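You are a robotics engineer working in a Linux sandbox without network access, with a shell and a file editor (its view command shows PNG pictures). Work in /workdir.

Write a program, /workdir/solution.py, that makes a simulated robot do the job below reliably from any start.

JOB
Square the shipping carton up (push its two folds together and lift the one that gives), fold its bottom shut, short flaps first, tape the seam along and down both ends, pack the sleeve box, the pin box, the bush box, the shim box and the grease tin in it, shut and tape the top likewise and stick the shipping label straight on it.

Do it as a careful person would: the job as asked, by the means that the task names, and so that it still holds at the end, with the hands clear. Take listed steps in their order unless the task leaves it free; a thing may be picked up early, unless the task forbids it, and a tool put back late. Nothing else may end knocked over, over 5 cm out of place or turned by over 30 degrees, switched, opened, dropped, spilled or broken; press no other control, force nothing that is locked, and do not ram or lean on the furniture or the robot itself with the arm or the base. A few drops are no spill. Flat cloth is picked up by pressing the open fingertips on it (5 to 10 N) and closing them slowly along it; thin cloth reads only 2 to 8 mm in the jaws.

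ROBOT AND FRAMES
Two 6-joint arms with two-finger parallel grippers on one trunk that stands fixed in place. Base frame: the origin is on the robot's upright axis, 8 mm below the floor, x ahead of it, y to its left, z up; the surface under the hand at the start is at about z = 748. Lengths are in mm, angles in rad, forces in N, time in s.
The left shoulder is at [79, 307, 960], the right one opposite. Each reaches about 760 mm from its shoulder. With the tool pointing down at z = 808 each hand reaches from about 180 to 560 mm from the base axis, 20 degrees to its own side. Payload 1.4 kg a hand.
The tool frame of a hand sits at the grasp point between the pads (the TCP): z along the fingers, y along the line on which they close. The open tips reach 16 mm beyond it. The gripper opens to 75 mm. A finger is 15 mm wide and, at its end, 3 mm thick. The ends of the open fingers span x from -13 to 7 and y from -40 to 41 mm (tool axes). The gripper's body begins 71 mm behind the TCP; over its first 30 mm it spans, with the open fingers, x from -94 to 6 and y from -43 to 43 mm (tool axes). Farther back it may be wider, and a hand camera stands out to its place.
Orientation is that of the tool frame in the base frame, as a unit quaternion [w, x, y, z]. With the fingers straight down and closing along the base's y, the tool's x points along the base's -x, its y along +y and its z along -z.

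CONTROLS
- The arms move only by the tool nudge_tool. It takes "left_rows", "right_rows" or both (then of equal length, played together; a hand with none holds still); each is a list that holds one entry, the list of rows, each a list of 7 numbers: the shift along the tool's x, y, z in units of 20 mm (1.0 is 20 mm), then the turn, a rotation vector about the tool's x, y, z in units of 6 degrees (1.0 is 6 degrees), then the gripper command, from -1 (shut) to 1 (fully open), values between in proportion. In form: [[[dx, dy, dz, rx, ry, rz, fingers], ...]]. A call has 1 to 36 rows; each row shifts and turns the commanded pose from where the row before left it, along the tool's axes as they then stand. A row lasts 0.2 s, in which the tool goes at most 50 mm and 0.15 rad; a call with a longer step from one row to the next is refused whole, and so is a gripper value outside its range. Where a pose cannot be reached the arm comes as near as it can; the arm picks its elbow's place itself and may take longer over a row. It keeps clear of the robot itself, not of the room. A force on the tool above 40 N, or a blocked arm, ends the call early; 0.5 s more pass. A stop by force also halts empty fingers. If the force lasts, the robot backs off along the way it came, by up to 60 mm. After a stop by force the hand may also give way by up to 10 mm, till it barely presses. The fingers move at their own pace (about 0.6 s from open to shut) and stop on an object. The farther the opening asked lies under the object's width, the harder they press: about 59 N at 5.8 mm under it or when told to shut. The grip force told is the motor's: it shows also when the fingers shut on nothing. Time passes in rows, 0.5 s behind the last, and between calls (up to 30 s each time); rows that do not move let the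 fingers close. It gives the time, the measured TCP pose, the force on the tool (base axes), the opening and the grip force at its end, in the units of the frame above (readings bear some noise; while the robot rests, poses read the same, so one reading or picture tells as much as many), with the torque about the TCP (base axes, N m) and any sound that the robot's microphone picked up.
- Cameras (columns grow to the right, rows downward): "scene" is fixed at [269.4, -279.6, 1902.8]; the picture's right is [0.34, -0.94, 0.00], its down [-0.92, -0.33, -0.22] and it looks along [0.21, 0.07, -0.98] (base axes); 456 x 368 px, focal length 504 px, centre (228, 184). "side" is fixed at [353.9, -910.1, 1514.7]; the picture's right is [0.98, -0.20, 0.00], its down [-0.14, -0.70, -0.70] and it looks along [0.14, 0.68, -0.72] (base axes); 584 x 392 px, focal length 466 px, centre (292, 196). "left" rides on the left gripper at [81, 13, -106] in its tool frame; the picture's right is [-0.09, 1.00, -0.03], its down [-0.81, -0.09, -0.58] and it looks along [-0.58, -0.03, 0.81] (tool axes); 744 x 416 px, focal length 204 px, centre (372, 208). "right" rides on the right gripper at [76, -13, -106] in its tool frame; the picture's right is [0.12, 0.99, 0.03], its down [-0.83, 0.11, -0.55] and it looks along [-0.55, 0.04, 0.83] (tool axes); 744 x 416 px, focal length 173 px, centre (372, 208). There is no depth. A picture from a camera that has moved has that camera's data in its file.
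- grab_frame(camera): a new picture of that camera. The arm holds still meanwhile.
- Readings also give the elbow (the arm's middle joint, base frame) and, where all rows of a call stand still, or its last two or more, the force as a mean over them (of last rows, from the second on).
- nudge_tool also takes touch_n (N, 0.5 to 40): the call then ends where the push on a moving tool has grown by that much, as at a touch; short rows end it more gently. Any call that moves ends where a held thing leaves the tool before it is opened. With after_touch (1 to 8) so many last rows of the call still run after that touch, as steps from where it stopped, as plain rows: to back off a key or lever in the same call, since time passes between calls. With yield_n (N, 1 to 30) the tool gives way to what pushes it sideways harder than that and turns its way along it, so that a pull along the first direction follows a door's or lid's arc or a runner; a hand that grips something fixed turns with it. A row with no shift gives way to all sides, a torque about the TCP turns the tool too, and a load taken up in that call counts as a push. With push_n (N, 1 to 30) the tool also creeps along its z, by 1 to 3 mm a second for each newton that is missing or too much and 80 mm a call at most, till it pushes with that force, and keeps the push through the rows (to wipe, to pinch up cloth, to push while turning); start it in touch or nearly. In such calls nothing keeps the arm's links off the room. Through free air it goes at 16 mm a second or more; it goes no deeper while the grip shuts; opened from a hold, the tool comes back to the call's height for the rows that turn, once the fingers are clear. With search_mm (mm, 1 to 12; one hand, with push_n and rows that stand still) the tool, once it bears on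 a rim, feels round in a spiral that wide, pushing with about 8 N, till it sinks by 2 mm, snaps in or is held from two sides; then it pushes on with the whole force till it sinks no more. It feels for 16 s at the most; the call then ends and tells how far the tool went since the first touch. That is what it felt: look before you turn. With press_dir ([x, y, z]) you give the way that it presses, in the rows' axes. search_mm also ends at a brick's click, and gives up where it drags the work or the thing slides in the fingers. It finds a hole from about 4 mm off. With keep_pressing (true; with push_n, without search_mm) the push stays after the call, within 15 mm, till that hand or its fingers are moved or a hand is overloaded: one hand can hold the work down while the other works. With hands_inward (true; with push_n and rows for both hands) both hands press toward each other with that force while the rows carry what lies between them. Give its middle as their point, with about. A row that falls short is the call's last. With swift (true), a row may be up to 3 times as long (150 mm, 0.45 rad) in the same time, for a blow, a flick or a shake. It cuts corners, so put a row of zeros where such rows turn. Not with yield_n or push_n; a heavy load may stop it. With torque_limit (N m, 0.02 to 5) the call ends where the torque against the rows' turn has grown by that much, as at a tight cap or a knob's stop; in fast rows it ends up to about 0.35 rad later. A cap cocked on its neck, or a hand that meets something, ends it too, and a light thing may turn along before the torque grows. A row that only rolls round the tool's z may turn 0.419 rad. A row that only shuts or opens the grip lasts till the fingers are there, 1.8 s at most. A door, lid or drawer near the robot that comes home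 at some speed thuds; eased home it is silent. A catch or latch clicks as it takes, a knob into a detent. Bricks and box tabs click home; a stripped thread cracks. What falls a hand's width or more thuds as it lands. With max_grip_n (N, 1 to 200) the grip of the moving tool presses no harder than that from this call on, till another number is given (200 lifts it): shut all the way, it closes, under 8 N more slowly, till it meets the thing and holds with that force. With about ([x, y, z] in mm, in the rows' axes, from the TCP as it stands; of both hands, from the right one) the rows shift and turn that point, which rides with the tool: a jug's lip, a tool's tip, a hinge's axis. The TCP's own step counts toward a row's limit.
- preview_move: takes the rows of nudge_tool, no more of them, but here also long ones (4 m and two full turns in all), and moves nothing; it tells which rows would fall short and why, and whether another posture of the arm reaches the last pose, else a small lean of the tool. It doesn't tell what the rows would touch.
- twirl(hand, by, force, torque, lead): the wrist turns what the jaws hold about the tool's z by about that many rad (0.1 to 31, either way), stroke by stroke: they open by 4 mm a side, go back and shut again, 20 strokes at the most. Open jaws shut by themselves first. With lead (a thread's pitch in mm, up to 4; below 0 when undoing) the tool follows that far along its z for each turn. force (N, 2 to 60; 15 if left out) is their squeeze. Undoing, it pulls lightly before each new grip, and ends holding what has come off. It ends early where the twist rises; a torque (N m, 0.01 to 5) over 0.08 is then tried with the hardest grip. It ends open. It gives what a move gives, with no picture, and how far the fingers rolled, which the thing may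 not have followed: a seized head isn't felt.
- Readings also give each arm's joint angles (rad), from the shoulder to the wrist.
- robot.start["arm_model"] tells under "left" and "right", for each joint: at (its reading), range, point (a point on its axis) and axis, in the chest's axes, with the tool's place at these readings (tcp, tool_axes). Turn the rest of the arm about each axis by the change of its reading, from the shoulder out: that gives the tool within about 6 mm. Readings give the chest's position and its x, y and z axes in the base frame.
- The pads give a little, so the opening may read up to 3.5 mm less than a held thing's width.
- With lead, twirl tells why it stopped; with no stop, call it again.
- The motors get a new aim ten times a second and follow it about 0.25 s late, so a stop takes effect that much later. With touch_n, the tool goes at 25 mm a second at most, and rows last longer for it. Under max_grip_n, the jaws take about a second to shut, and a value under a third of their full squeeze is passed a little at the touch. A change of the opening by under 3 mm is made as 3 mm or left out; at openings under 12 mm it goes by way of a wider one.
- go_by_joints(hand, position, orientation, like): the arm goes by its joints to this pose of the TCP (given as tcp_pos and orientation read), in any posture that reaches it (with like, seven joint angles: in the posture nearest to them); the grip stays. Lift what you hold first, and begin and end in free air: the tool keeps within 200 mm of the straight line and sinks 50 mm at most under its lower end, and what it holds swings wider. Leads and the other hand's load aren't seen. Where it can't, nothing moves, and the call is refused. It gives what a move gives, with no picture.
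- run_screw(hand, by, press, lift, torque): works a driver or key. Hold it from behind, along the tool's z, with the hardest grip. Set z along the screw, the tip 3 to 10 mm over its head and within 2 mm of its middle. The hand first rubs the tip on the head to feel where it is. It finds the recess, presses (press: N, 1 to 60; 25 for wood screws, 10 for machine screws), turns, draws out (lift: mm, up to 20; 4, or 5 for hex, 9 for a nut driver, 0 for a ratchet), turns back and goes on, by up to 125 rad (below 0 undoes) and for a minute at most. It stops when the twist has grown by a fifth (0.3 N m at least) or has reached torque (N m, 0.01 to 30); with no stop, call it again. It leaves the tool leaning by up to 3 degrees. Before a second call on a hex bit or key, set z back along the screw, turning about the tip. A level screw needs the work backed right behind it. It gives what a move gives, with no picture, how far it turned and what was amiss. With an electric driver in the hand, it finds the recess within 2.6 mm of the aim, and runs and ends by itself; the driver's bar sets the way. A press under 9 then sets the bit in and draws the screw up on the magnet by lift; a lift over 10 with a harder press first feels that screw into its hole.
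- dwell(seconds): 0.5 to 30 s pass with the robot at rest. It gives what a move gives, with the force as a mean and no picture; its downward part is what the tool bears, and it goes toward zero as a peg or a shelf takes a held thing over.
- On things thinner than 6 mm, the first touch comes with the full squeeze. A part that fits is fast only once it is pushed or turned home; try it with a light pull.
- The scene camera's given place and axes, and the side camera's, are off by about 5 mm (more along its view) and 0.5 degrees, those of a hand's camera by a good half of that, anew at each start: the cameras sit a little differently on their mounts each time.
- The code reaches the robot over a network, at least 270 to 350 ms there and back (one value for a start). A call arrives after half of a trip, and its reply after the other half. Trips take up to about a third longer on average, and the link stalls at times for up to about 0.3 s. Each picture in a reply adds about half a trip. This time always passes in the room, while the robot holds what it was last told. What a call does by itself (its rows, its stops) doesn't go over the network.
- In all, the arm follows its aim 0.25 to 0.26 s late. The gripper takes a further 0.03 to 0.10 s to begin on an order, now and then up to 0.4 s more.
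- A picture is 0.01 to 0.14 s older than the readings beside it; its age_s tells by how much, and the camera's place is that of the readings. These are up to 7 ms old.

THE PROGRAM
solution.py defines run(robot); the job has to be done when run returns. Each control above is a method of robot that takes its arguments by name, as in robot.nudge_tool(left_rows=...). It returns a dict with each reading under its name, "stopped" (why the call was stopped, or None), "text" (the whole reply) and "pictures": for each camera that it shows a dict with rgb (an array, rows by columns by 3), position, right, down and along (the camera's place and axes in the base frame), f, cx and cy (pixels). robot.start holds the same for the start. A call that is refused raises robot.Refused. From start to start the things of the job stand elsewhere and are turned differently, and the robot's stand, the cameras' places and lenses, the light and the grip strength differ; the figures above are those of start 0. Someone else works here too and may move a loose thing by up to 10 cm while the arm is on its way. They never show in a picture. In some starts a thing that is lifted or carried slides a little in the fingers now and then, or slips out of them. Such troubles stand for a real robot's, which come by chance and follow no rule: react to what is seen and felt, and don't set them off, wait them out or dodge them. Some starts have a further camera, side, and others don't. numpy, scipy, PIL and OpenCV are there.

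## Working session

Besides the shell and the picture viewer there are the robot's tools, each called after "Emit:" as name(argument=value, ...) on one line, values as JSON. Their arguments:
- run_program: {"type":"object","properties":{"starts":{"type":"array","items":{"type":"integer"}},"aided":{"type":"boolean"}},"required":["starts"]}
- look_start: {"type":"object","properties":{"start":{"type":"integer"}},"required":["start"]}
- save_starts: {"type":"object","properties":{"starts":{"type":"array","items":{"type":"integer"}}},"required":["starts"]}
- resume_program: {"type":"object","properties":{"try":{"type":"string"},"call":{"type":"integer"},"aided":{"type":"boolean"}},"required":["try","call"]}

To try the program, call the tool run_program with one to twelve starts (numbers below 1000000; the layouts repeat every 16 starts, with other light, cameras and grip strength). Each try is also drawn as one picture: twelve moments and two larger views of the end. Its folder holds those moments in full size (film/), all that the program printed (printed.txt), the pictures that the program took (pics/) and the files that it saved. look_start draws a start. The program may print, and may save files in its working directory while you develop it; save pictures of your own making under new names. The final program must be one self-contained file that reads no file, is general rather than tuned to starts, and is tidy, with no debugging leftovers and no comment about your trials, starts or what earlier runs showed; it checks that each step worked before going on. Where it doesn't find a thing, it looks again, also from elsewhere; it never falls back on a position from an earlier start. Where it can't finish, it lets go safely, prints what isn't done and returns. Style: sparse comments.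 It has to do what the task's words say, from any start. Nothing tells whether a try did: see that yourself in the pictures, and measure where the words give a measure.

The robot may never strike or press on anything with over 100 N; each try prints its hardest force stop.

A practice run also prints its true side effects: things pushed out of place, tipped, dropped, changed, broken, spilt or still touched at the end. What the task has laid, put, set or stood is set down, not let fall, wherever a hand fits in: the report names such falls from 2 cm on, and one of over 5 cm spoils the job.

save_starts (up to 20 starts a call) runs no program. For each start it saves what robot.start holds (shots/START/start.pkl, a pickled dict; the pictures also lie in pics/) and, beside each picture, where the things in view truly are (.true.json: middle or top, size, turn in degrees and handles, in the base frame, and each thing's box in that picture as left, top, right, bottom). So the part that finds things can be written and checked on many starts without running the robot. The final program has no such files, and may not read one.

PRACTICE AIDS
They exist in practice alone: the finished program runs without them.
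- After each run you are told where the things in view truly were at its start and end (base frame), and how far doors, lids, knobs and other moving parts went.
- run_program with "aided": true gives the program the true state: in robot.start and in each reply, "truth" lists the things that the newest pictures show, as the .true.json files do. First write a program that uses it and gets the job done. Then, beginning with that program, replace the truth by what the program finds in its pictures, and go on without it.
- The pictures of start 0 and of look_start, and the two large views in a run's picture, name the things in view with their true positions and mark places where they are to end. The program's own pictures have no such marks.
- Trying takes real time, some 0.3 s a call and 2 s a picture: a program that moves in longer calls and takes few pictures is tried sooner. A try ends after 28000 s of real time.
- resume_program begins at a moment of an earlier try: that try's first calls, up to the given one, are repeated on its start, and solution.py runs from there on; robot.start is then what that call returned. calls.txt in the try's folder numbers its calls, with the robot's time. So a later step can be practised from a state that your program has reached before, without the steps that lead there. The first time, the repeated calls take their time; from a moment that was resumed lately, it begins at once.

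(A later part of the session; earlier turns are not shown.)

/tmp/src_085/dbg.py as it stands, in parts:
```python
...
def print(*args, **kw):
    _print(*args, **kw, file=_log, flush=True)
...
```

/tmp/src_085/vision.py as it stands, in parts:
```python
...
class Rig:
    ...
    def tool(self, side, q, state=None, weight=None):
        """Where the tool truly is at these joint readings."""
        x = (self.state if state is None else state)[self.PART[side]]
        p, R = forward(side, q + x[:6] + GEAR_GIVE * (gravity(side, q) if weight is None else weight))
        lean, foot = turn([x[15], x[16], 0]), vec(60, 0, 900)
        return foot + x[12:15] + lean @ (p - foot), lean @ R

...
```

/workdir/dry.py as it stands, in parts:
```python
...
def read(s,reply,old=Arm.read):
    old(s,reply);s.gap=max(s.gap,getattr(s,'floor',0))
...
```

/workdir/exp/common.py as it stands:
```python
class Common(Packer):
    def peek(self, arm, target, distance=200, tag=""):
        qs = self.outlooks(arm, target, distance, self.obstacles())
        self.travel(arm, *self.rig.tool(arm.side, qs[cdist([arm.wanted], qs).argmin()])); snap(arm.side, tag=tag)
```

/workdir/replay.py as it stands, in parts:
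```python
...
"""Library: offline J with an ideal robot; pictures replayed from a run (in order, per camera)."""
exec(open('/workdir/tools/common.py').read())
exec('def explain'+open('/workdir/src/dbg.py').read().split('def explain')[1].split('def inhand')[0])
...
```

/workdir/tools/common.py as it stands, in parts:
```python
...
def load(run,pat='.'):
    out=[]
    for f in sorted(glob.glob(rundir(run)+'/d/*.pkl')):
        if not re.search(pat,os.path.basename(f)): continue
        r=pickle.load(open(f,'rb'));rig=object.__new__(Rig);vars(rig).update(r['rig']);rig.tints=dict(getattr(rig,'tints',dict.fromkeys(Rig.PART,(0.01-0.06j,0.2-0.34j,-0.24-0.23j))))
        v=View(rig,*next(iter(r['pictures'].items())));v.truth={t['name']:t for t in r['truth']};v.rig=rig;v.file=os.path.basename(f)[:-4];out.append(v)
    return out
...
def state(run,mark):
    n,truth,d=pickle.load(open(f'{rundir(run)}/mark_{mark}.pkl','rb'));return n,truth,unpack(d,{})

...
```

Emit:
run_program(starts=[32,33,34], aided=true)

```text
start 32: the program ran to its end; ended at 734 s after 346 calls; force stops 0; side effects: none; picture: runs/086_start32/film.png
truly, at the start (base frame, mm): shipping carton middle [536.0, -312.0, 749.0], turned -112.0 degrees; sleeve box middle [539.0, -131.0, 762.0], turned 173.0 degrees; shipping carton inside top [496.0, -296.0, 826.0], turned -112.0 degrees; pin box middle [407.0, 14.0, 762.0], turned -2.0 degrees; bush box middle [411.0, 147.0, 764.0], turned 132.0 degrees; shim box middle [615.0, 108.0, 761.0], turned -66.0 degrees; grease tin middle [473.0, -54.0, 762.0], turned -70.0 degrees; shipping label middle [618.0, -21.0, 823.0], turned -89.0 degrees; shipping carton front bottom flap middle [455.0, -280.0, 749.0], turned to 0.0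 degrees (shut 90.0, open 0.0); shipping carton left bottom flap middle [472.0, -249.0, 756.0], turned to 0.0 degrees (shut 90.0, open 0.0); shipping carton back bottom flap middle [400.0, -419.0, 758.0], turned to 0.0 degrees (shut 90.0, open 0.0); shipping carton right bottom flap middle [391.0, -453.0, 752.0], turned to -0.0 degrees (shut 90.0, open 0.0); shipping carton left wall middle [549.0, -279.0, 756.0], turned to 2.0 degrees (shut 90.0, open 0.0); shipping carton back wall middle [480.0, -451.0, 758.0], turned to 178.0 degrees (shut 90.0, open 0.0); shipping carton right wall middle [467.0, -484.0, 752.0], turned to 2.0 degrees (shut 90.0, open 0.0); shipping carton left top flap middle [625.0, -310.0, 756.0], turned to 0.0 degrees (shut 90.0, open 0.0)
truly, at the end (base frame, mm): shipping carton middle [372.0, -282.0, 872.0], turned -31.0 degrees; sleeve box middle [586.0, 206.0, 762.0], turned 114.0 degrees; shipping carton inside top [411.0, -216.0, 914.0], turned -31.0 degrees; pin box middle [416.0, 235.0, 762.0], turned -6.0 degrees; bush box middle [411.0, 147.0, 764.0], turned 132.0 degrees; shim box middle [615.0, 108.0, 761.0], turned -66.0 degrees; grease tin middle [499.0, 173.0, 762.0], turned -64.0 degrees; shipping label middle [618.0, -21.0, 823.0], turned -89.0 degrees; shipping carton left bottom flap middle [351.0, -181.0, 914.0], turned to 93.5 degrees (shut 90.0, open 0.0); shipping carton left wall middle [319.0, -159.0, 872.0], turned to 87.4 degrees (shut 90.0, open 0.0); shipping carton front bottom flap middle [387.0, -257.0, 945.0], turned to 48.9 degrees (shut 90.0, open 0.0); shipping carton back bottom flap middle [441.0, -180.0, 943.0], turned to 52.2 degrees (shut 90.0, open 0.0); shipping carton left top flap middle [319.0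, -159.0, 789.0], turned to 0.0 degrees (shut 90.0, open 0.0); shipping carton back wall middle [457.0, -154.0, 872.0], turned to 92.6 degrees (shut 90.0, open 0.0); shipping carton right bottom flap middle [478.0, -255.0, 917.0], turned to 88.8 degrees (shut 90.0, open 0.0); shipping carton back top flap middle [457.0, -155.0, 785.0], turned to 1.1 degrees (shut 90.0, open 0.0)
truly, parts that move: shipping carton front bottom flap turns from 90 (shut) to 0 (open) degrees: 0 at the start, 0 to 90.3 on the way, 48.9 at the end; shipping carton left bottom flap turns from 90 (shut) to 0 (open) degrees: 0 at the start, 0 to 156.3 on the way, 93.5 at the end; shipping carton back bottom flap turns from 90 (shut) to 0 (open) degrees: 0 at the start, -5.6 to 90.3 on the way, 52.2 at the end; shipping carton right bottom flap turns from 90 (shut) to 0 (open) degrees: -0 at the start, -0 to 147.8 on the way, 88.8 at the end; shipping carton left wall turns from 90 (shut) to 0 (open) degrees: 2 at the start, 2 to 92.9 on the way, 87.4 at the end; shipping carton back wall turns from 90 (shut) to 0 (open) degrees: 178 at the start, 45 to 178 on the way, 92.6 at the end; shipping carton right wall turns from 90 (shut) to 0 (open) degrees: 2 at the start, 2 to 135 on the way, 87.4 at the end; shipping carton left top flap turns from 90 (shut) to 0 (open) degrees: 0 at the start, 0 to 0 on the way, 0 at the end

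start 33: the program ran to its end; ended at 245 s after 111 calls; force stops 1, the hardest at 75 N; side effects: none; picture: runs/086_start33/film.png
truly, at the start (base frame, mm): sleeve box middle [451.0, 171.0, 749.0], turned -138.0 degrees; shipping carton inside top [348.0, -187.0, 814.0], turned -102.0 degrees; pin box middle [298.0, 66.0, 749.0], turned 98.0 degrees; bush box middle [386.0, -1.0, 751.0], turned -170.0 degrees; shim box middle [313.0, 209.0, 748.0], turned -15.0 degrees; grease tin middle [382.0, 96.0, 751.0], turned 0.0 degrees; shipping label middle [517.0, 45.0, 810.0], turned -87.0 degrees; shipping carton left bottom flap middle [315.0, -144.0, 744.0], turned to 0.0 degrees (shut 90.0, open 0.0); shipping carton front bottom flap middle [304.0, -178.0, 737.0], turned to 0.0 degrees (shut 90.0, open 0.0); shipping carton left wall middle [396.0, -161.0, 744.0], turned to 2.0 degrees (shut 90.0, open 0.0); shipping carton back bottom flap middle [274.0, -325.0, 746.0], turned to 0.0 degrees (shut 90.0, open 0.0); shipping carton left top flap middle [477.0, -178.0, 744.0], turned to 0.0 degrees (shut 90.0, open 0.0); shipping carton front top flap middle [473.0, -213.0, 737.0], turned to 0.0 degrees (shut 90.0, open 0.0); shipping carton back wall middle [359.0, -342.0, 746.0], turned to 178.0 degrees (shut 90.0, open 0.0); shipping carton right bottom flap middle [271.0, -360.0, 740.0], turned to -0.0 degrees (shut 90.0, open 0.0); shipping carton right wall middle [351.0, -377.0, 740.0], turned to 2.0 degrees (shut 90.0, open 0.0)
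truly, at the end (base frame, mm): shipping carton middle [439.0, -56.0, 795.0], turned -71.0 degrees; sleeve box middle [451.0, 171.0, 749.0], turned -138.0 degrees; shipping carton inside top [389.0, -85.0, 861.0], turned -71.0 degrees; pin box middle [297.0, 68.0, 749.0], turned 99.0 degrees; bush box middle [507.0, 250.0, 751.0], turned 132.0 degrees; shim box middle [313.0, 209.0, 748.0], turned -15.0 degrees; grease tin middle [382.0, 96.0, 751.0], turned 0.0 degrees; shipping label middle [517.0, 45.0, 810.0], turned -87.0 degrees; shipping carton back bottom flap middle [405.0, -223.0, 764.0], turned to -1.3 degrees (shut 90.0, open 0.0); shipping carton right bottom flap middle [421.0, -253.0, 753.0], turned to 1.6 degrees (shut 90.0, open 0.0); shipping carton back wall middle [486.0, -198.0, 780.0], turned to 178.0 degrees (shut 90.0, open 0.0); shipping carton left bottom flap middle [349.0, -48.0, 791.0], turned to 1.1 degrees (shut 90.0, open 0.0); shipping carton front bottom flap middle [358.0, -81.0, 778.0], turned to -0.8 degrees (shut 90.0, open 0.0); shipping carton right wall middle [498.0, -229.0, 768.0], turned to 2.0 degrees (shut 90.0, open 0.0); shipping carton left wall middle [426.0, -25.0, 807.0], turned to 2.0 degrees (shut 90.0, open 0.0); shipping carton back top flap middle [567.0, -172.0, 797.0], turned to 0.0 degrees (shut 90.0, open 0.0)
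truly, parts that move: shipping carton left bottom flap turns from 90 (shut) to 0 (open) degrees: 0 at the start, 0 to 1.2 on the way, 1.1 at the end; shipping carton front bottom flap turns from 90 (shut) to 0 (open) degrees: 0 at the start, -0.8 to 0 on the way, -0.8 at the end; shipping carton left wall turns from 90 (shut) to 0 (open) degrees: 2 at the start, 2 to 2 on the way, 2 at the end; shipping carton back bottom flap turns from 90 (shut) to 0 (open) degrees: 0 at the start, -1.3 to 0 on the way, -1.3 at the end; shipping carton left top flap turns from 90 (shut) to 0 (open) degrees: 0 at the start, 0 to 0.1 on the way, 0.1 at the end; shipping carton front top flap turns from 90 (shut) to 0 (open) degrees: 0 at the start, 0 to 0 on the way, -0 at the end; shipping carton back wall turns from 90 (shut) to 0 (open) degrees: 178 at the start, 178 to 178 on the way, 178 at the end; shipping carton right bottom flap turns from 90 (shut) to 0 (open) degrees: -0 at the start, -0 to 1.6 on the way, 1.6 at the end

start 34: the program ran to its end; ended at 1472 s after 657 calls; force stops 0; side effects: none; picture: runs/086_start34/film.png
truly, at the start (base frame, mm): shipping carton middle [452.0, -118.0, 738.0], turned -111.0 degrees; sleeve box middle [364.0, 115.0, 750.0], turned -141.0 degrees; shipping carton inside top [413.0, -103.0, 815.0], turned -111.0 degrees; pin box middle [502.0, 46.0, 750.0], turned 117.0 degrees; bush box middle [391.0, 256.0, 752.0], turned -5.0 degrees; shim box middle [544.0, 218.0, 749.0], turned 162.0 degrees; grease tin middle [460.0, 213.0, 752.0], turned -175.0 degrees; shipping label middle [599.0, 92.0, 811.0], turned -94.0 degrees; shipping carton front bottom flap middle [372.0, -87.0, 738.0], turned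 to 0.0 degrees (shut 90.0, open 0.0); shipping carton left bottom flap middle [388.0, -55.0, 744.0], turned to 0.0 degrees (shut 90.0, open 0.0); shipping carton back bottom flap middle [317.0, -226.0, 747.0], turned to 0.0 degrees (shut 90.0, open 0.0); shipping carton right bottom flap middle [308.0, -260.0, 740.0], turned to -0.0 degrees (shut 90.0, open 0.0); shipping carton left wall middle [465.0, -85.0, 744.0], turned to 2.0 degrees (shut 90.0, open 0.0); shipping carton back wall middle [397.0, -258.0, 747.0], turned to 178.0 degrees (shut 90.0, open 0.0); shipping carton right wall middle [384.0, -291.0, 740.0], turned to 2.0 degrees (shut 90.0, open 0.0); shipping carton left top flap middle [542.0, -115.0, 744.0], turned to 0.0 degrees (shut 90.0, open 0.0)
truly, at the end (base frame, mm): shipping carton middle [512.0, -166.0, 786.0], turned -50.0 degrees; sleeve box middle [420.0, -179.0, 757.0], turned -50.0 degrees; shipping carton inside top [453.0, -215.0, 744.0], turned -50.0 degrees; pin box middle [478.0, -251.0, 757.0], turned 131.0 degrees; bush box middle [418.0, -174.0, 786.0], turned 131.0 degrees; shim box middle [488.0, -267.0, 783.0], turned -49.0 degrees; grease tin middle [452.0, -221.0, 786.0], turned 157.0 degrees; shipping label middle [486.0, -188.0, 837.0], turned -140.0 degrees; shipping carton back top flap middle [422.0, -239.0, 834.0], turned to 90.1 degrees (shut 90.0, open 0.0); shipping carton back wall middle [392.0, -263.0, 786.0], turned to 89.3 degrees (shut 90.0, open 0.0); red tape gun middle [444.0, -548.0, 765.0], turned 52.0 degrees; shipping carton right top flap middle [500.0, -271.0, 830.0], turned to 90.0 degrees (shut 90.0, open 0.0); shipping carton left top flap middle [404.0, -158.0, 830.0], turned to 90.0 degrees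 (shut 90.0, open 0.0); shipping carton right wall middle [523.0, -301.0, 786.0], turned to 90.7 degrees (shut 90.0, open 0.0); shipping carton back bottom flap middle [422.0, -239.0, 738.0], turned to 90.0 degrees (shut 90.0, open 0.0); shipping carton front top flap middle [482.0, -191.0, 834.0], turned to 90.3 degrees (shut 90.0, open 0.0)
truly, parts that move: shipping carton front bottom flap turns from 90 (shut) to 0 (open) degrees: 0 at the start, 0 to 90.4 on the way, 90 at the end; shipping carton left bottom flap turns from 90 (shut) to 0 (open) degrees: 0 at the start, 0 to 150.3 on the way, 89.7 at the end; shipping carton back bottom flap turns from 90 (shut) to 0 (open) degrees: 0 at the start, -1.3 to 90.4 on the way, 90 at the end; shipping carton right bottom flap turns from 90 (shut) to 0 (open) degrees: -0 at the start, -0 to 152.9 on the way, 89.7 at the end; shipping carton left wall turns from 90 (shut) to 0 (open) degrees: 2 at the start, 2 to 93.5 on the way, 90.7 at the end; shipping carton back wall turns from 90 (shut) to 0 (open) degrees: 178 at the start, 45 to 178 on the way, 89.3 at the end; shipping carton right wall turns from 90 (shut) to 0 (open) degrees: 2 at the start, 2 to 135 on the way, 90.7 at the end; shipping carton left top flap turns from 90 (shut) to 0 (open) degrees: 0 at the start, 0 to 108 on the way, 90 at the end
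```

```bash
cd /workdir; ./lg 86 33 | grep -v '^  ' | cut -c1-200 | tail -22; echo; ./lg 86 32 | cut -c1-200 | sed -n '/== shut/,$p' | head -50
```

```text
== prepare call 51 t 97 
move the bush box [  10.6 -172.1   -0.   128.2  248.1  -58. ] 0.77 
== lay_out call 72 t 142 
site [39.   0.4  0. ] 0.72
slide the carton [15. 10.  0.] 1.0 
dragged [-12.6  -2.5  -2.8]
dragged [-1.5 -0.8 -2.8]
dragged [-1.  -0.4 -2.8]
watch [ 401.4 -279.   745.8] [ 0.7 -1.2] 0.0 2.0 [-0.  0. -0. -0.] [0.94, 0.91] w=2.0 in [385, -187, 814, -102] tilt 0
square the carton [-20.   34.2 -24.9 -36.   38.7 -30.    6.6] 0.57 0.67 1 arms | 0.69 0l stand | 0.69 1l stand
table [  1.6 -24.5  -2.1]
pin0 [-2.3  5.   4.4]
pin1 [4.4 9.8 4.9]
pin [3.4 7.7 0. ] w=2.0 in [392, -195, 814, -102] tilt 0
scoop1 [ 9.1  1.1 -0.8] w=2.0 in [392, -195, 814, -102] tilt 0
scoop2 [21.6 10.1 -9. ] w=2.0 in [349, -182, 846, -98] tilt 31
STOP 99 stopped in row 17 (left hand): the force on the tool passed its limit at 75 N (the readings are from after the
w=2.0 in [389, -85, 861, -71] tilt 15 [-10.9  18.8   0.5]
watch [ 454.8 -129.2  776. ] [36.6 76.7] 25.5 25.9 [-0.  0. -0. -0.] [0.23, 0.2, 0.17, 0.33, 0.23] w=2.0 in [389, -85, 861, -71] tilt 15
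watch [ 466.9 -129.6  773.1] [48.7 76.3] 28.7 23.5 [-0.  0. -0.  0.] [0.29, 0.29, 0.24, 0.31, 0.32] w=2.0 in [389, -85, 861, -71] tilt 15
FAIL square ['square:1501', 'push_over:1554', 'watch:1235'] Failure('the carton is not to be made out')
== fail call 111 t 244 

== shut call 227 t 486 
move the carton [77.2  0.  26.5 54.4 29.7  0.   0.6] 0.94 
w=91.9 in [445, -225, 914, -53] tilt 90 [0.4 3.4 0.5] [-9.4  1.4 -8.2]
watch [ 454.9 -213.2  871.1] [2.9 1.8] -1.4 90.6 [51. 87. 52. 88.] [0.78, 0.76, 0.75] w=91.8 in [445, -226, 914, -53] tilt 90
move the tape gun [ 27.4 -23.2   0.   -8.2  49.5 -80.6 180. ] 0.85 
  hover 0.51 [-1.3 -4.5  0. ]
  down [-6.6  5.2 -7.4]
  took -0.2 [ -2.8   3.1 -12.8] [-23.3 -17.7  30.7] tilt 2
  above [ 17.  -19.3  13.8] tilt 2
  put [-0.3 -9.6 12.6]
take the tape gun [180.] 0.85 
  hover 0.72 [-6.1 -6.7  0. ]
  down [-9.   3.5 -6.7]
  took -0.2 [ -5.8   1.5 -10.8] [ 12.8 -21.9  32.7] tilt 2
tape the seam [ 15.   20.   62.   50.   47.2 -59.2  68.   40. ] 0.9 
STOP 291 stopped in row 5 (right hand): the held thing left the tool; the commanded pose is now the measured one
MISSED the tape gun has slipped out of the fingers
  guesses [[0.29, 0.02], [0.39, 0.39], [0.28, 0.08], [0.34, 0.12], [0.33, 0.19], [0.31, 0.17]]
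  tape gun [ 466.8 -648.7  -98.4] 0.39 0.39 1.000
take the tape gun [180.] 0.51 0.51 1r J6 | 0.51 0r J6 | 3.22 1r ball[-82, 40, -62]@[431, -494, 801]
  hover 0.76 [-1.4  0.   0. ]
  down [-7.8  2.1 -2.1]
  took -0.2 [-0.   0.5  2.6] [ 12.4 -21.3  28.8] tilt 1
tape the seam [ 15.   20.   62.   50.   47.2 -59.2  68.   40. ] 0.9 
  on [-99.7 -53.8  -1.5]  in [436, -208, 914, -51] tilt 90 []
  (-126, -10) [-99.9  -9.5  -5.2]  in [436, -208, 914, -51] tilt 90 ['heard: rip']
MISSED the roller has left the carton
move the tape gun [ 29.5   9.9   0.   16.7 -18.7  -7.6] 0.91 
  above [ 14.2 -19.7  28.7] tilt 0
  put [-3.3  1.4  1.1]
watch [ 424.6 -205.1  871.1] [-30.4   8.1] 21.6 86.9 [90. 90. 90. 90.] [0.69, 0.66] w=87.4 in [411, -216, 914, -31] tilt 90
move the carton [79.4  0.  12.1 59.4 25.  11.9  0.3] 0.12 0.12 4r J4 | 0.13 3r J4 | 0.19 2r ball[-8, 16, -58]@[502, -320, 926]
SHORT 340  row 15 (row 15: joint 4 at its end (1 is at the shoulder); short by 7.0 mm and 0.035 rad)
travel again left True 71 11
SHORT 343  row 9 (row 9: the arm would meet the robot's body; short by 30.0 mm and 0.07 rad)
travel again left True 29 11
SHORT 345  row 1 (row 1: the arm would meet the robot's body; short by 11.0 mm and 0.017 rad)
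travel again left True 29 11
FAIL seal_bottom ['seal_bottom:2028', 'repeat:1243', 'seal:2018', 'turn_for_tape:2010', 'shift:1610', 'clasp:1647', 'travel:818'] Failure('the left arm finds no free way to [ 289. -128.  888.]')
== fail call 346 t 734 .(snap)
```

View /workdir/runs/086_start33/film.png

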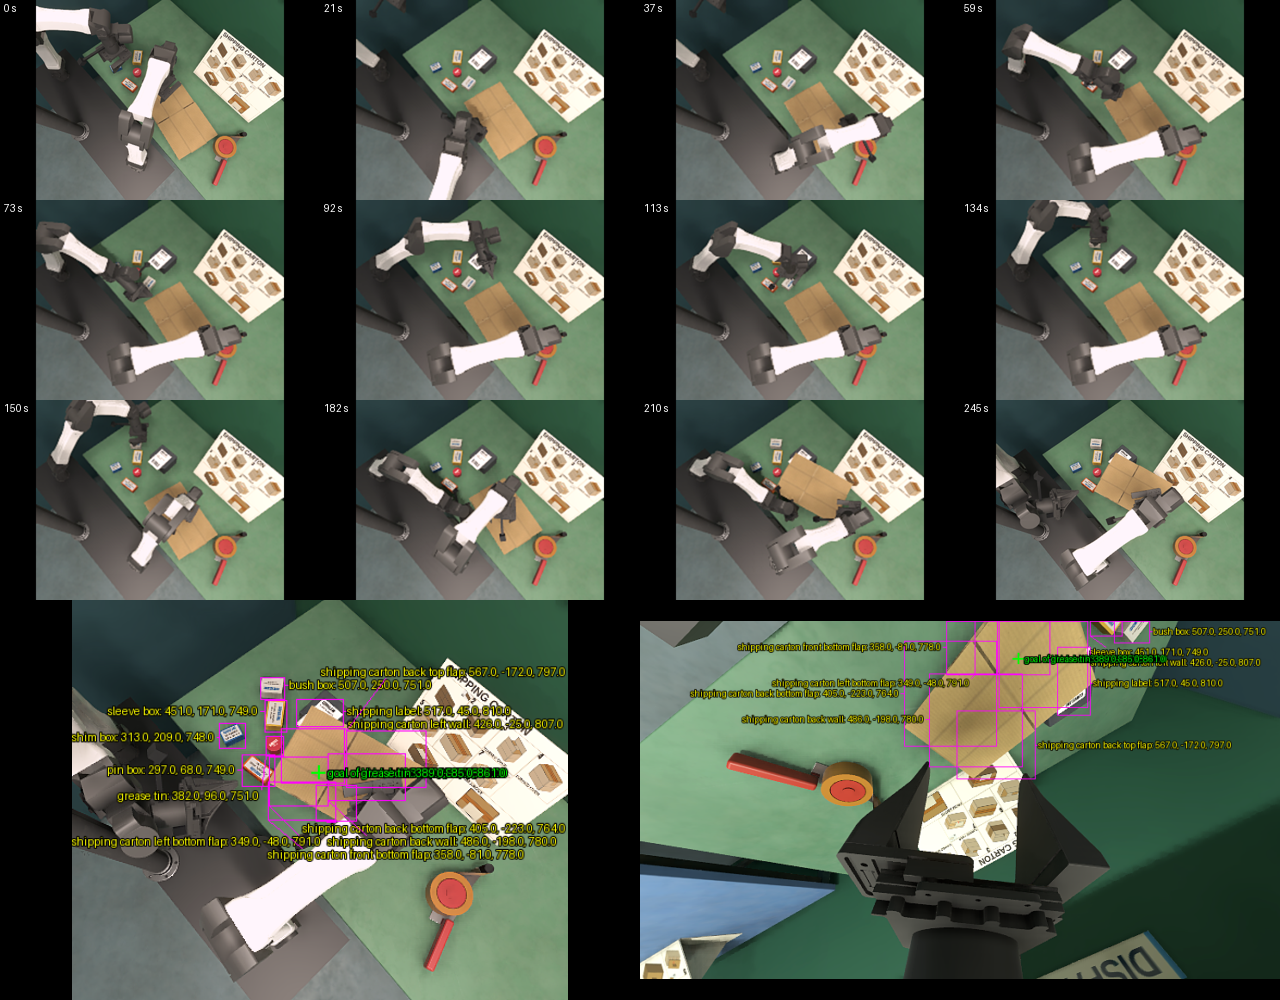

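```bash
cd /workdir && cat > tools/tr.py <<'EOF'
#!/usr/bin/env python3
"""tr.py RUN:START FROM TO [names...] : per call tool lag, push, gap and truths"""
exec(open('/workdir/tools/common.py').read())
r,st=sys.argv[1].split(':');d=f'/workdir/runs/{int(r):03d}_start{st}'
J=state(sys.argv[1],sorted(glob.glob(d+'/mark_*'),key=os.path.getmtime)[-1].split('mark_')[1][:-4])[2]
f=open(d+'/trace.pkl','rb');I=lambda v:str(np.round(v).astype(int).tolist()).replace(' ','')
while True:
    try: n,arms,tr=pickle.load(f)
    except EOFError: break
    if not int(sys.argv[2])<=n<=int(sys.argv[3]): continue
    o=[]
    for s,(q,w,push,gap) in arms.items():
        if '-'+s[0] in sys.argv: continue
        p=J.rig.tool(s,q)[0];o.append(f"{s[0]}{I(p)} lag{I(p-J.rig.tool(s,w)[0])}"+(f" F{I(push)}" if push.any() else '')+f" g{gap:.1f}")
    for nm in sys.argv[4:]:
        t=[v for k,v in tr.items() if k.endswith(nm)]
        if t: t=t[0];o.append(f"{nm}:{I(t.get('centre',t.get('top')))} {t.get('now',t.get('yaw')):.0f}/{t.get('tilt','')}")
    print(n,*o)
EOF
chmod +x tools/tr.py; tools/tr.py 86:32 280 322 inside gun 'front bottom flap'; ./mont.py 086_start32 'took|gun' 4 0.45
```

```text
280 l[380,-87,1010] lag[-2,1,-2] g50.4 r[478,-613,766] lag[0,0,-5] g59.8 inside:[445,-226,914] -53/ gun:[464,-676,777] -99/0 front bottom flap:[408,-254,943] 52/
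281 l[380,-87,1010] lag[-2,1,-2] g50.4 r[477,-614,766] lag[-1,-1,-4] g21.8 inside:[445,-226,914] -53/ gun:[467,-676,777] -99/0 front bottom flap:[408,-254,943] 52/
282 l[380,-87,1010] lag[-2,1,-2] g50.4 r[472,-611,785] lag[-6,1,-11] g21.8 inside:[445,-226,914] -53/ gun:[461,-673,793] -99/2 front bottom flap:[408,-254,943] 52/
284 l[267,430,999] lag[-3,0,-1] g50.4 r[472,-611,785] lag[-6,1,-11] g21.8 inside:[445,-226,914] -53/ gun:[461,-673,793] -99/2 front bottom flap:[408,-254,943] 52/
285 l[431,-200,995] lag[-6,-4,-2] g70.4 r[472,-612,785] lag[-6,1,-11] g21.8 inside:[445,-226,914] -53/ gun:[461,-674,793] -99/2 front bottom flap:[408,-254,943] 52/
286 l[435,-198,999] lag[-1,-3,2] g70.4 r[472,-612,785] lag[-6,1,-11] g21.8 inside:[445,-226,914] -53/ gun:[461,-674,793] -99/2 front bottom flap:[408,-254,943] 52/
287 l[436,-197,998] lag[-1,-1,2] g70.4 r[472,-612,785] lag[-6,1,-11] g21.8 inside:[445,-226,914] -53/ gun:[461,-674,793] -99/2 front bottom flap:[408,-254,943] 52/
288 l[437,-196,998] lag[1,0,2] g70.4 r[472,-612,785] lag[-6,1,-11] g21.8 inside:[445,-226,914] -53/ gun:[461,-674,793] -99/2 front bottom flap:[408,-254,943] 52/
289 l[437,-196,998] lag[1,0,2] g70.4 r[472,-612,785] lag[-6,1,-11] g21.8 inside:[445,-226,914] -53/ gun:[461,-674,793] -99/2 front bottom flap:[408,-254,943] 52/
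290 l[436,-193,922] lag[-1,3,-13] F[0,0,-16] g50.4 r[472,-612,785] lag[-6,1,-11] g21.8 inside:[445,-224,914] -52/ gun:[461,-673,793] -99/2 front bottom flap:[414,-248,919] 90/
291 l[441,-200,943] lag[5,-4,9] F[0,0,-16] g50.4 r[484,-615,900] lag[-95,-254,-159] g0.0 inside:[445,-224,914] -52/ gun:[443,-658,777] -101/0 front bottom flap:[414,-248,927] 79/
292 l[447,-205,1095] lag[10,-10,160] g50.4 r[485,-615,901] lag[0,0,1] g0.0 inside:[444,-225,914] -52/ gun:[443,-658,777] -101/0 front bottom flap:[408,-253,943] 53/
293 l[447,-206,1095] lag[10,-10,160] g50.4 r[485,-615,901] lag[0,0,1] g0.0 inside:[444,-225,914] -52/ gun:[443,-658,777] -101/0 front bottom flap:[408,-253,943] 53/
294 l[447,-206,1095] lag[10,-10,160] g50.4 r[477,-570,880] lag[-5,2,-2] g0.0 inside:[444,-225,914] -52/ gun:[443,-658,777] -101/0 front bottom flap:[408,-253,943] 53/
296 l[447,-206,1095] lag[10,-10,160] g50.4 r[449,-599,817] lag[-8,-3,-3] g60.1 inside:[444,-225,914] -52/ gun:[443,-658,777] -101/0 front bottom flap:[408,-253,943] 53/
298 l[447,-206,1095] lag[10,-10,160] g50.4 r[448,-599,794] lag[-8,-2,-1] g60.1 inside:[444,-225,914] -52/ gun:[443,-658,777] -101/0 front bottom flap:[408,-253,943] 53/
299 l[447,-206,1095] lag[10,-10,160] g50.4 r[448,-595,790] lag[-8,1,-5] g60.1 inside:[444,-225,914] -52/ gun:[443,-658,777] -101/0 front bottom flap:[408,-253,943] 53/
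300 l[447,-206,1095] lag[10,-10,160] g50.4 r[455,-598,794] lag[0,-2,0] g60.1 inside:[444,-225,914] -52/ gun:[443,-658,777] -101/0 front bottom flap:[408,-253,943] 53/
301 l[447,-206,1095] lag[10,-10,160] g50.4 r[448,-595,768] lag[-8,2,-2] g60.1 inside:[444,-225,914] -52/ gun:[443,-658,777] -101/0 front bottom flap:[408,-253,943] 53/
302 l[447,-206,1095] lag[10,-10,160] g50.4 r[448,-594,764] lag[-8,2,-6] g60.1 inside:[444,-225,914] -52/ gun:[443,-658,777] -101/0 front bottom flap:[408,-253,943] 53/
303 l[447,-206,1095] lag[10,-10,160] g50.4 r[453,-595,768] lag[-3,1,-3] g60.1 inside:[444,-225,914] -52/ gun:[443,-658,777] -101/0 front bottom flap:[408,-253,943] 53/
304 l[447,-206,1095] lag[10,-10,160] g50.4 r[456,-596,770] lag[0,0,-1] g60.1 inside:[444,-225,914] -52/ gun:[443,-658,777] -101/0 front bottom flap:[408,-253,943] 53/
305 l[447,-206,1095] lag[10,-10,160] g50.4 r[457,-597,770] lag[1,0,0] g21.8 inside:[444,-225,914] -52/ gun:[443,-658,777] -101/0 front bottom flap:[408,-253,943] 53/
306 l[447,-206,1095] lag[10,-10,160] g50.4 r[456,-596,798] lag[0,0,3] g21.8 inside:[444,-225,914] -52/ gun:[442,-657,803] -101/1 front bottom flap:[408,-253,943] 53/
308 l[292,371,847] lag[22,-59,-153] g50.4 r[456,-596,798] lag[0,0,3] g21.8 inside:[444,-225,914] -52/ gun:[442,-657,803] -101/1 front bottom flap:[408,-253,943] 53/
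309 l[414,-176,1172] lag[-23,20,175] g70.4 r[456,-596,798] lag[0,0,3] g21.8 inside:[444,-225,914] -52/ gun:[442,-657,803] -101/1 front bottom flap:[408,-253,943] 53/
310 l[426,-189,1158] lag[-11,7,162] g70.4 r[456,-596,798] lag[0,0,3] g21.8 inside:[444,-225,914] -52/ gun:[442,-657,803] -101/1 front bottom flap:[408,-253,943] 53/
311 l[434,-182,1150] lag[-2,14,153] g70.4 r[456,-596,798] lag[0,0,3] g21.8 inside:[444,-225,914] -52/ gun:[442,-657,803] -101/1 front bottom flap:[408,-253,943] 53/
312 l[423,-190,1151] lag[-14,6,154] g70.4 r[456,-596,798] lag[0,0,3] g21.8 inside:[444,-225,914] -52/ gun:[442,-657,803] -101/1 front bottom flap:[408,-253,943] 53/
313 l[425,-189,1150] lag[-12,7,153] g70.4 r[456,-596,798] lag[0,0,3] g21.8 inside:[444,-225,914] -52/ gun:[442,-657,803] -101/1 front bottom flap:[408,-253,943] 53/
314 l[436,-222,941] lag[-1,-26,7] F[0,0,-16] g50.4 r[456,-596,799] lag[1,0,3] g21.8 inside:[445,-224,914] -52/ gun:[442,-657,803] -101/0 front bottom flap:[413,-249,932] 72/
315 l[436,-221,941] lag[-1,-25,7] F[0,0,-16] g50.4 r[577,-357,1055] lag[-2,4,-4] g21.8 inside:[445,-224,914] -52/ gun:[567,-389,1007] 145/88 front bottom flap:[413,-249,932] 72/
317 l[436,-221,941] lag[-1,-25,7] F[0,0,-16] g50.4 r[567,-345,1054] lag[-2,3,-5] g21.8 inside:[445,-224,914] -52/ gun:[559,-377,1007] 145/89 front bottom flap:[413,-249,932] 72/
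318 l[436,-221,941] lag[-1,-25,7] F[0,0,-16] g50.4 r[567,-346,1057] lag[-2,2,-3] g21.8 inside:[445,-224,914] -52/ gun:[559,-378,1009] 143/89 front bottom flap:[413,-249,932] 72/
319 l[436,-221,941] lag[-1,-25,7] F[0,0,-16] g50.4 r[564,-347,1056] lag[-5,2,-4] g21.8 inside:[445,-224,914] -52/ gun:[556,-376,1007] 140/89 front bottom flap:[413,-249,932] 72/
320 l[436,-221,941] lag[-1,-25,7] F[0,0,-16] g50.4 r[567,-348,1060] lag[-2,1,0] g21.8 inside:[445,-224,914] -52/ gun:[559,-377,1012] 136/89 front bottom flap:[413,-249,932] 72/
321 l[436,-221,941] lag[-1,-25,7] F[0,0,-16] g50.4 r[568,-349,1062] lag[-1,-1,3] g21.8 inside:[445,-224,914] -52/ gun:[560,-377,1015] 133/90 front bottom flap:[413,-249,932] 72/
322 l[435,-221,941] lag[-1,-25,6] F[0,0,-16] g50.6 r[560,-331,1053] lag[-5,11,-7] F[-3,4,0] g21.8 inside:[436,-208,914] -51/ gun:[551,-363,1004] 140/88 front bottom flap:[405,-233,931] 73/Traceback (most recent call last):
  File "/workdir/./mont.py", line 6, in <module>
    run=sorted(glob.glob('/workdir/runs/*'),key=lambda s:int(os.path.basename(s).split('_')[0]))[-1] if run=='last' else glob.glob('/workdir/runs/%03d_*%s'%(int(run.split(':')[0]),'start'+run.split(':')[1] if ':' in run else ''))[0]
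                                                                                                                                                             ~~~^^^^^^^^^^^^^^^^^^^
ValueError: invalid literal for int() with base 10: '086_start32'
```

```bash
cd /workdir && ./mont.py 86:32 'took|gun' 4 0.45; cp v/m.png v/m1.png; ./lg 86 34 | grep -v '^  [0-9(ot][^o]\|^  c' | cut -c1-150 | sed -n '/== prepare/,$p' | grep -v "^w=\|  down\|  above\|  top\|guesses\|^take"
```

```text
/workdir/runs/086_start32 9
== prepare call 51 t 100 
move the pin box [ 41.7 153.4  13.2  23.1 274.   49.8] 0.29 0.29 6 value | 0.36 8l ball[-36, 39, -30]@[522, 68, 817] | 0.78 0 value
  hover 0.91 [ 2.6 -0.3  0. ]
  took 1.5 [ 0.3 -0.1 -3.9] [-4.7  0.   1.4] tilt 3
  put [6.4 0.9 7.2]
== lay_out call 66 t 140 
square the carton [ -4.3  35.1  -2.4 -27.1  44.8   7.6   0. ] 1.0 
table [  1.  -21.4  -5.2]
pin0 [-1.9  5.7  2.6]
pin1 [-0.6  9.3 -0.5]
pin [ 0.2  8.  -4.5] w=2.0 in [418, -107, 815, -112] tilt 0
scoop1 [ 3.3  3.3 -2.2] w=2.0 in [418, -107, 815, -112] tilt 0
scoop2 [10.7  5.6 -8.7] w=20.6 in [421, -105, 815, -111] tilt 0
watch [ 456.9 -113.5  819.3] [8.3 0.8] -0.5 91.8 [-0. -0.  0. -0.] [0.82, 0.79, 0.26, 0.04, 0.43] w=91.9 in [421, -105, 815, -112]
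== square call 90 t 206 
stand the carton up [0. 0.] 1.0 
watch [ 414.  -185.   865.2] [-6.  0.] 0.7 88.5 [ 0. -0.  0.  1.] [0.82, 0.78, 0.05] w=88.5 in [417, -186, 902, -84] tilt 90
== stand_up call 103 t 247 
fold the flaps [ 0.  12.6 24.  83.9  9.4 22.9 88.1] 0.51 0.51 1r ball[-85, 34, -81]@[365, -226, 978] | 0.51 1l ball[-4, 12, -44]@[404, -87, 920] | 0.5
watch [ 413.  -183.6  865.2] [-1.   1.4] 0.5 87.8 [-1. 89.  2. 90.] [0.81, 0.78, 0.64] w=87.6 in [417, -183, 902, -83] tilt 90
fold the flaps [ 20.2  43.   52.4  55.7   7.5  44.2 -15. ] 0.75 
watch [ 413.3 -183.3  865.2] [0.3 0.4] 0.0 92.5 [51. 89. 52. 90.] [0.93, 0.9, 0.51] w=92.4 in [419, -189, 902, -83] tilt 90
== shut call 144 t 351 
move the carton [79.6  0.   5.  41.4 34.8  1.7  0.1] 0.95 
watch [ 455.4 -210.4  865.2] [3.4 4.6] -0.6 91.5 [51. 89. 52. 90.] [0.81, 0.78, 0.78] w=91.5 in [459, -217, 902, -51] tilt 90
  hover 0.67 [-1.9  3.8  0. ]
  took -0.2 [ 1.9 -0.  -0.8] [-7.4 -1.6 24.2] tilt 0
tape the seam [ 65.   -2.8  40.8  18.3  44.3 -34.7  68.  -40. ] 1.0 
move the tape gun [ 30.1  40.    0.  -47.2 -32.3 -22.9] 0.91 
  put [-1.7 -1.4  0.2]
watch [ 453.6 -211.3  865.2] [-1.8 -0.9] 0.2 91.3 [91. 90. 88. 90.] [0.82, 0.79, 0.74] w=91.5 in [459, -216, 902, -51] tilt 90
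== seal_bottom call 222 t 530 .............(snap)
move the carton [75.1  0.  16.  35.  25.   0.   0.5] 0.97 
watch [ 440.2 -198.6  865.2] [0.2 1.4] -0.9 91.7 [91. 90. 88. 90.] [0.87, 0.84, 0.83] w=91.5 in [444, -204, 902, -83] tilt 90
move the carton [79.2 31.2  0.  26.1 46.4 25.1  0.3] 0.91 
watch [ 472.6 -191.8  819.3] [-1.3  2.5] -1.2 91.3 [91. 90. 88. 90.] [0.8, 0.77, 0.57] w=91.5 in [518, -195, 815, -85] tilt 180
stand the carton up [ 20.7 -26.8] 0.9 
watch [ 410.9 -189.4  790.6] [-9.1 -4.4] 5.5 90.6 [-1. -2. -1.  0.] [0.64, 0.61, 0.61] w=91.5 in [416, -196, 744, -67] tilt 90
== turn_over call 271 t 651 
pack the sleeve box [15.9  0.9 -1.   1.9 13.6] 0.22 0.22 6r link | 0.22 6r ball[-85, -34, -81]@[405, -91, 878] | 0.40 5r ball[-85, -34, -81]@[406, -93
  hover 0.93 [-3.6  0.8  0. ]
  took -0.2 [-2.2 -2.9 -5.3] [ 4.8 -8.5 10.1] tilt 1
  put [-0.3  0.8  0.3]
  packed 0.65
pack the pin box [22.4 -1.   0.1  0.9  6.1] 0.39 0.39 6r ball[88, 14, -120]@[390, -107, 854] | 0.39 6r link | 0.43 5r ball[88, 14, -120]@[391, -107, 8
move the pin box [  -1.6   42.5   -0.1  -86.4 -205.1   67.6   14.4] 0.83 
  hover 1.04 [5.9 2.1 0. ]
  took -0.0 [-2.4 -0.6 -3.7] [-5.1  6.6  6.1] tilt 1
  put [0.3 0.2 0.9]
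  hover 0.89 [-2.4 -1.3  0. ]
  took -0.2 [2.2 1.  5.3] [0.2 6.6 8.2] tilt 0
  put [1.6 1.6 2. ]
  packed 0.7
pack the grease tin [-1.6 -0.2  0.  -1.3 12.5] 0.73 
move the grease tin [  36.    68.8    0.   -61.6 -142.9  180.   -39.6] 0.89 
  hover 0.87 [1.1 1.5 0. ]
  took -0.3 [-2.6  1.3 -3.6] [ 2.4 -6.5 13. ] tilt 1
  put [ 0.8  0.  -2.1]
  hover 0.56 [-1.7  2.3  0. ]
  took -0.7 [ 0.4 -0.4  0.4] [-6.7  4.8 15. ] tilt 1
  put [-0.7 -0.4 -0.2]
  packed 0.63
pack the bush box [ 9.1 -0.3 -0.9 11.5  5.8] 0.47 0.47 6r ball[35, 0, -127]@[361, -75, 928] | 0.56 0 value | 1.04 2r J4
move the bush box [ -19.7  162.1    0.   -28.2 -148.  -118.6 -180. ] 0.9 
  hover 0.98 [0.7 2.4 0. ]
  took -0.1 [-1.3 -0.4 -5.4] [-4.3  4.7  8.7] tilt 0
  put [1.5 1.1 1.5]
  hover 0.94 [-3.6 -0.1  0. ]
  took -0.1 [ 0.8 -0.7 -0.3] [ 2.2 -6.9 11.7] tilt 0
  put [ 1.8 -1.8  5. ]
  packed 0.32
pack the shim box [30.  -1.  -0.2 10.3  5.4] 0.53 0.53 6r ball[88, 14, -120]@[391, -109, 861] | 0.91 0 value | 0.99 1 value
move the shim box [  37.   180.     0.3 -215.8    5.8  -73.9 -109.1] 0.82 
  hover 1.03 [2.  0.5 0. ]
  took 0.2 [-1.8 -0.1 -4.4] [-5.3  4.1  9. ] tilt 0
  put [-0.6 -0.5 -0.6]
  hover 0.86 [-8.1 -5.3  0. ]
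  took 0.2 [2.4 3.6 7.1] [ 1.  -9.1 10.3] tilt 1
  put [ 0.9  1.5 -0.5]
  packed 0.57
== pack call 478 t 1046 
fold the flaps [ 0.  14.1 32.  73.2 15.2 26.6 60. ] 0.9 
watch [ 410.5 -189.1  790.6] [-0.4  0.3] -0.2 91.7 [-1. 60.  1. 60.] [0.87, 0.84, 0.71] w=91.5 in [416, -196, 744, -67] tilt 90
fold the flaps [  3.4  41.7  60.8  50.    7.1  42.7 -30. ] 0.91 
hold the short flaps down [-52.   -2.8 -16.7  -6.1] 0.31 0.31 0r link | 0.32 0r ball[-44, 0, -158]@[404, -294, 919] | 0.38 1r ball[-65, 34, -81]@[444,
bar [ 1.3 -1.5 -3.6] ltf=98.9 rtf=? ftf=-0.4 ktf=1.1 in [416, -196, 744, -67] tilt 90
away ltf=83.5 rtf=87.6 ftf=36.9 ktf=0.6 in [416, -196, 744, -67] tilt 90
watch [ 410.9 -191.9  790.6] [ 0.4 -2.8] -0.4 90.7 [52. 88. 51. 88.] [0.93, 0.9, 0.78] w=90.7 in [416, -195, 744, -67] tilt 90
== shut2 call 529 t 1168 
move the carton [75.   0.  27.  39.8 25.  10.2  0.2] 0.6 0.60 0l ball[88, -14, -120]@[268, -18, 770] | 0.60 1l ball[88, -14, -120]@[279, 19, 770] | 0.
watch [ 450.1 -210.5  790.6] [-1.9  4.5] -0.1 90.8 [52. 88. 51. 88.] [0.84, 0.8, 0.78] w=90.7 in [453, -216, 744, -50] tilt 90
  hover 0.69 [-1.4  0.9  0. ]
  took -0.2 [ 0.6  2.3 -2.9] [-6.2 -2.2 23.1] tilt 0
tape the seam [ 65.   -0.6  42.8  23.   45.4 -32.2  54.2 -40. ] 0.96 
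move the tape gun [31.  0.  0.  0.  0.  0.] 0.92 
  put [-2.1  0.4  0.6]
watch [ 448.9 -211.5  790.6] [-1.2 -1. ] 0.2 90.7 [90. 90. 89. 90.] [0.86, 0.83, 0.69] w=90.7 in [453, -216, 744, -50] tilt 90
== seal_top call 608 t 1355 ..............(snap)
  label [590.   98.8 -93. ] 0.27 0.94 1.000
stick the label on [75.   0.   0.1 60.  17.5  0. ] 0.95 
  hover 0.8 [ 2.6 -3.6  0. ]
  bare 0.62 0.2
label 0.83 [  6.8   2.  -99.9] -0.5
== stick_label call 656 t 1467 
== finish call 657 t 1472 
```

View /workdir/v/m1.png

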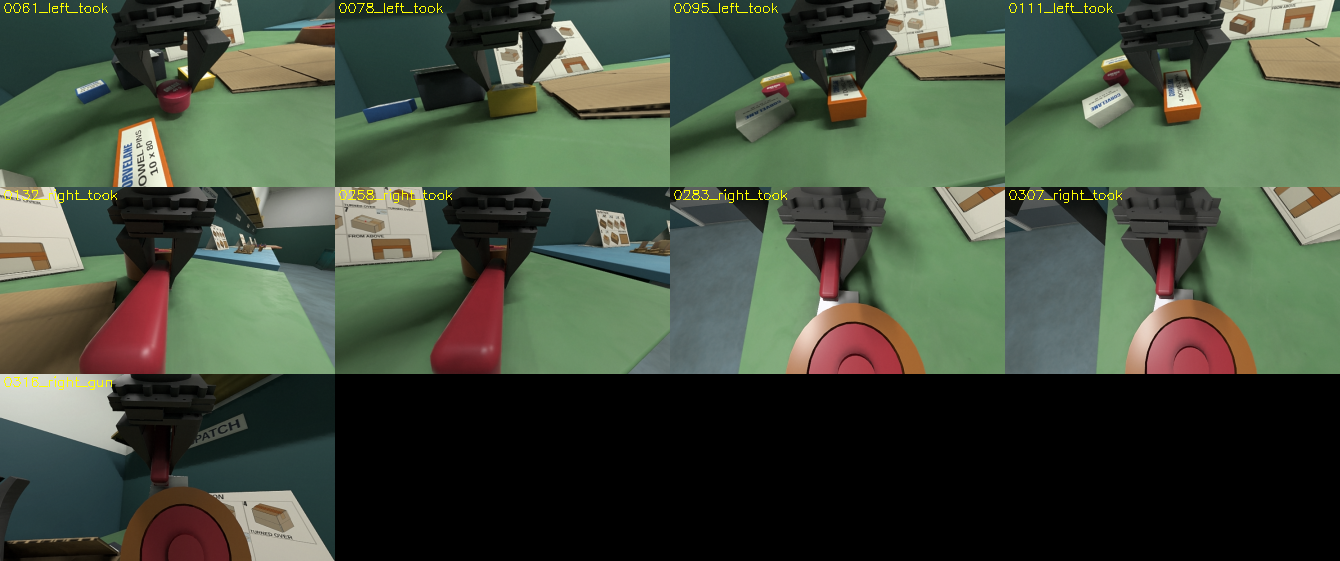

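```bash
cd /workdir && sed -n 1,60p tools/common.py | cut -c1-220
```

```text
exec(open('/workdir/src/base.py').read());exec(open('/workdir/src/motion.py').read());exec(open('/workdir/src/vision.py').read());exec(open('/workdir/src/plan.py').read())
import glob,pickle,sys,json,time,os
np.set_printoptions(precision=1,suppress=True,linewidth=200)
exec('T=3.7\n'+'def frame_of'+open('/workdir/tools/fit0.py').read().split('def frame_of')[1].split('if __name__')[0])
note=print
class Bot: pass
def start(i):
    b=Bot();b.last=pickle.load(open(f'/workdir/shots/{i}/start.pkl','rb'));b.joints=lambda s:np.delete(vec(*b.last[s+'_joint angles']),2)
    b.truth=list({t['name']:t for f in glob.glob(f'/workdir/shots/{i}/pics/*.true.json') for t in json.load(open(f))['things']}.values())
    return b
def overlay(views,bodies,out='/workdir/v/m.png',cols=2,sc=1):
    ims=[]
    for v in views:
        o=cv2.resize(np.clip(v.rgb[:,:,::-1],0,255).astype(np.uint8),None,fx=sc,fy=sc)
        m=outline(v,bodies)
        for x in v.project(between(np.vstack(bodies),m)): cv2.circle(o,tuple(np.round((x+.5)*sc-.5).astype(int)),1,(255,0,0),-1)
        ims.append(o)
    h=max(i.shape[0] for i in ims);w=max(i.shape[1] for i in ims)
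    ims=[np.pad(i,((0,h-i.shape[0]),(0,w-i.shape[1]),(0,0))) for i in ims]
    while len(ims)%cols: ims.append(np.zeros_like(ims[0]))
    cv2.imwrite(out,np.vstack([np.hstack(ims[i:i+cols]) for i in range(0,len(ims),cols)]))
import re
for _f in ('things','sight','handle','job'):
    if os.path.exists(f'/workdir/src/{_f}.py'): exec(open(f'/workdir/src/{_f}.py').read())
def rundir(run):
    run=str(run)
    return sorted(glob.glob('/workdir/runs/*'),key=lambda s:int(os.path.basename(s).split('_')[0]))[-1] if run=='last' else glob.glob('/workdir/runs/%03d_*%s'%(int(run.split(':')[0]),'start'+run.split(':')[1] if ':' in r
def load(run,pat='.'):
    out=[]
    for f in sorted(glob.glob(rundir(run)+'/d/*.pkl')):
        if not re.search(pat,os.path.basename(f)): continue
        r=pickle.load(open(f,'rb'));rig=object.__new__(Rig);vars(rig).update(r['rig']);rig.tints=dict(getattr(rig,'tints',dict.fromkeys(Rig.PART,(0.01-0.06j,0.2-0.34j,-0.24-0.23j))))
        v=View(rig,*next(iter(r['pictures'].items())));v.truth={t['name']:t for t in r['truth']};v.rig=rig;v.file=os.path.basename(f)[:-4];out.append(v)
    return out
def tile(ims,cols,out='/workdir/v/m.png',gamma=0.7):
    ims=[(255*(np.clip(i[:,:,::-1],0,255)/255)**gamma).astype(np.uint8) for i in ims]
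    h=max(i.shape[0] for i in ims);w=max(i.shape[1] for i in ims)
    ims=[np.pad(i,((0,h-i.shape[0]),(0,w-i.shape[1]),(0,0))) for i in ims]
    while len(ims)%cols: ims.append(np.zeros_like(ims[0]))
    cv2.imwrite(out,np.vstack([np.hstack(ims[i:i+cols]) for i in range(0,len(ims),cols)]))
def ortho(v,o,R,x0,x1,y0,y1,sc,grid=20):
    X,Y=np.meshgrid(np.arange(x0,x1,1/sc),np.arange(y1,y0,-1/sc))
    im=v.sample(v.project(o+X[...,None]*R[:,0]+Y[...,None]*R[:,1])).astype(np.uint8)
    for x in range(-400,400,grid):
        for y in range(-400,400,grid): cv2.circle(im,(int((x-x0)*sc),int((y1-y)*sc)),2 if x%100==0 and y%100==0 else 1,(255,255,255) if x%100==0 or y==0 else (0,0,255),-1)
    return im
def unpack(o, memo):
    if isinstance(o, dict) and "__cls__" in o:
        if id(o) not in memo:
            memo[id(o)] = x = object.__new__(globals().get(o["__cls__"],Bot))
            vars(x).update({k: unpack(v, memo) for k, v in o.items() if k != "__cls__"})
        return memo[id(o)]
    if isinstance(o, dict): return {k: unpack(v, memo) for k, v in o.items()}
    if isinstance(o, (list, tuple)): return type(o)(unpack(v, memo) for v in o)
    return o
def state(run,mark):
    n,truth,d=pickle.load(open(f'{rundir(run)}/mark_{mark}.pkl','rb'));return n,truth,unpack(d,{})

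def paint(v):
    im=np.zeros(v.rgb.shape)
```

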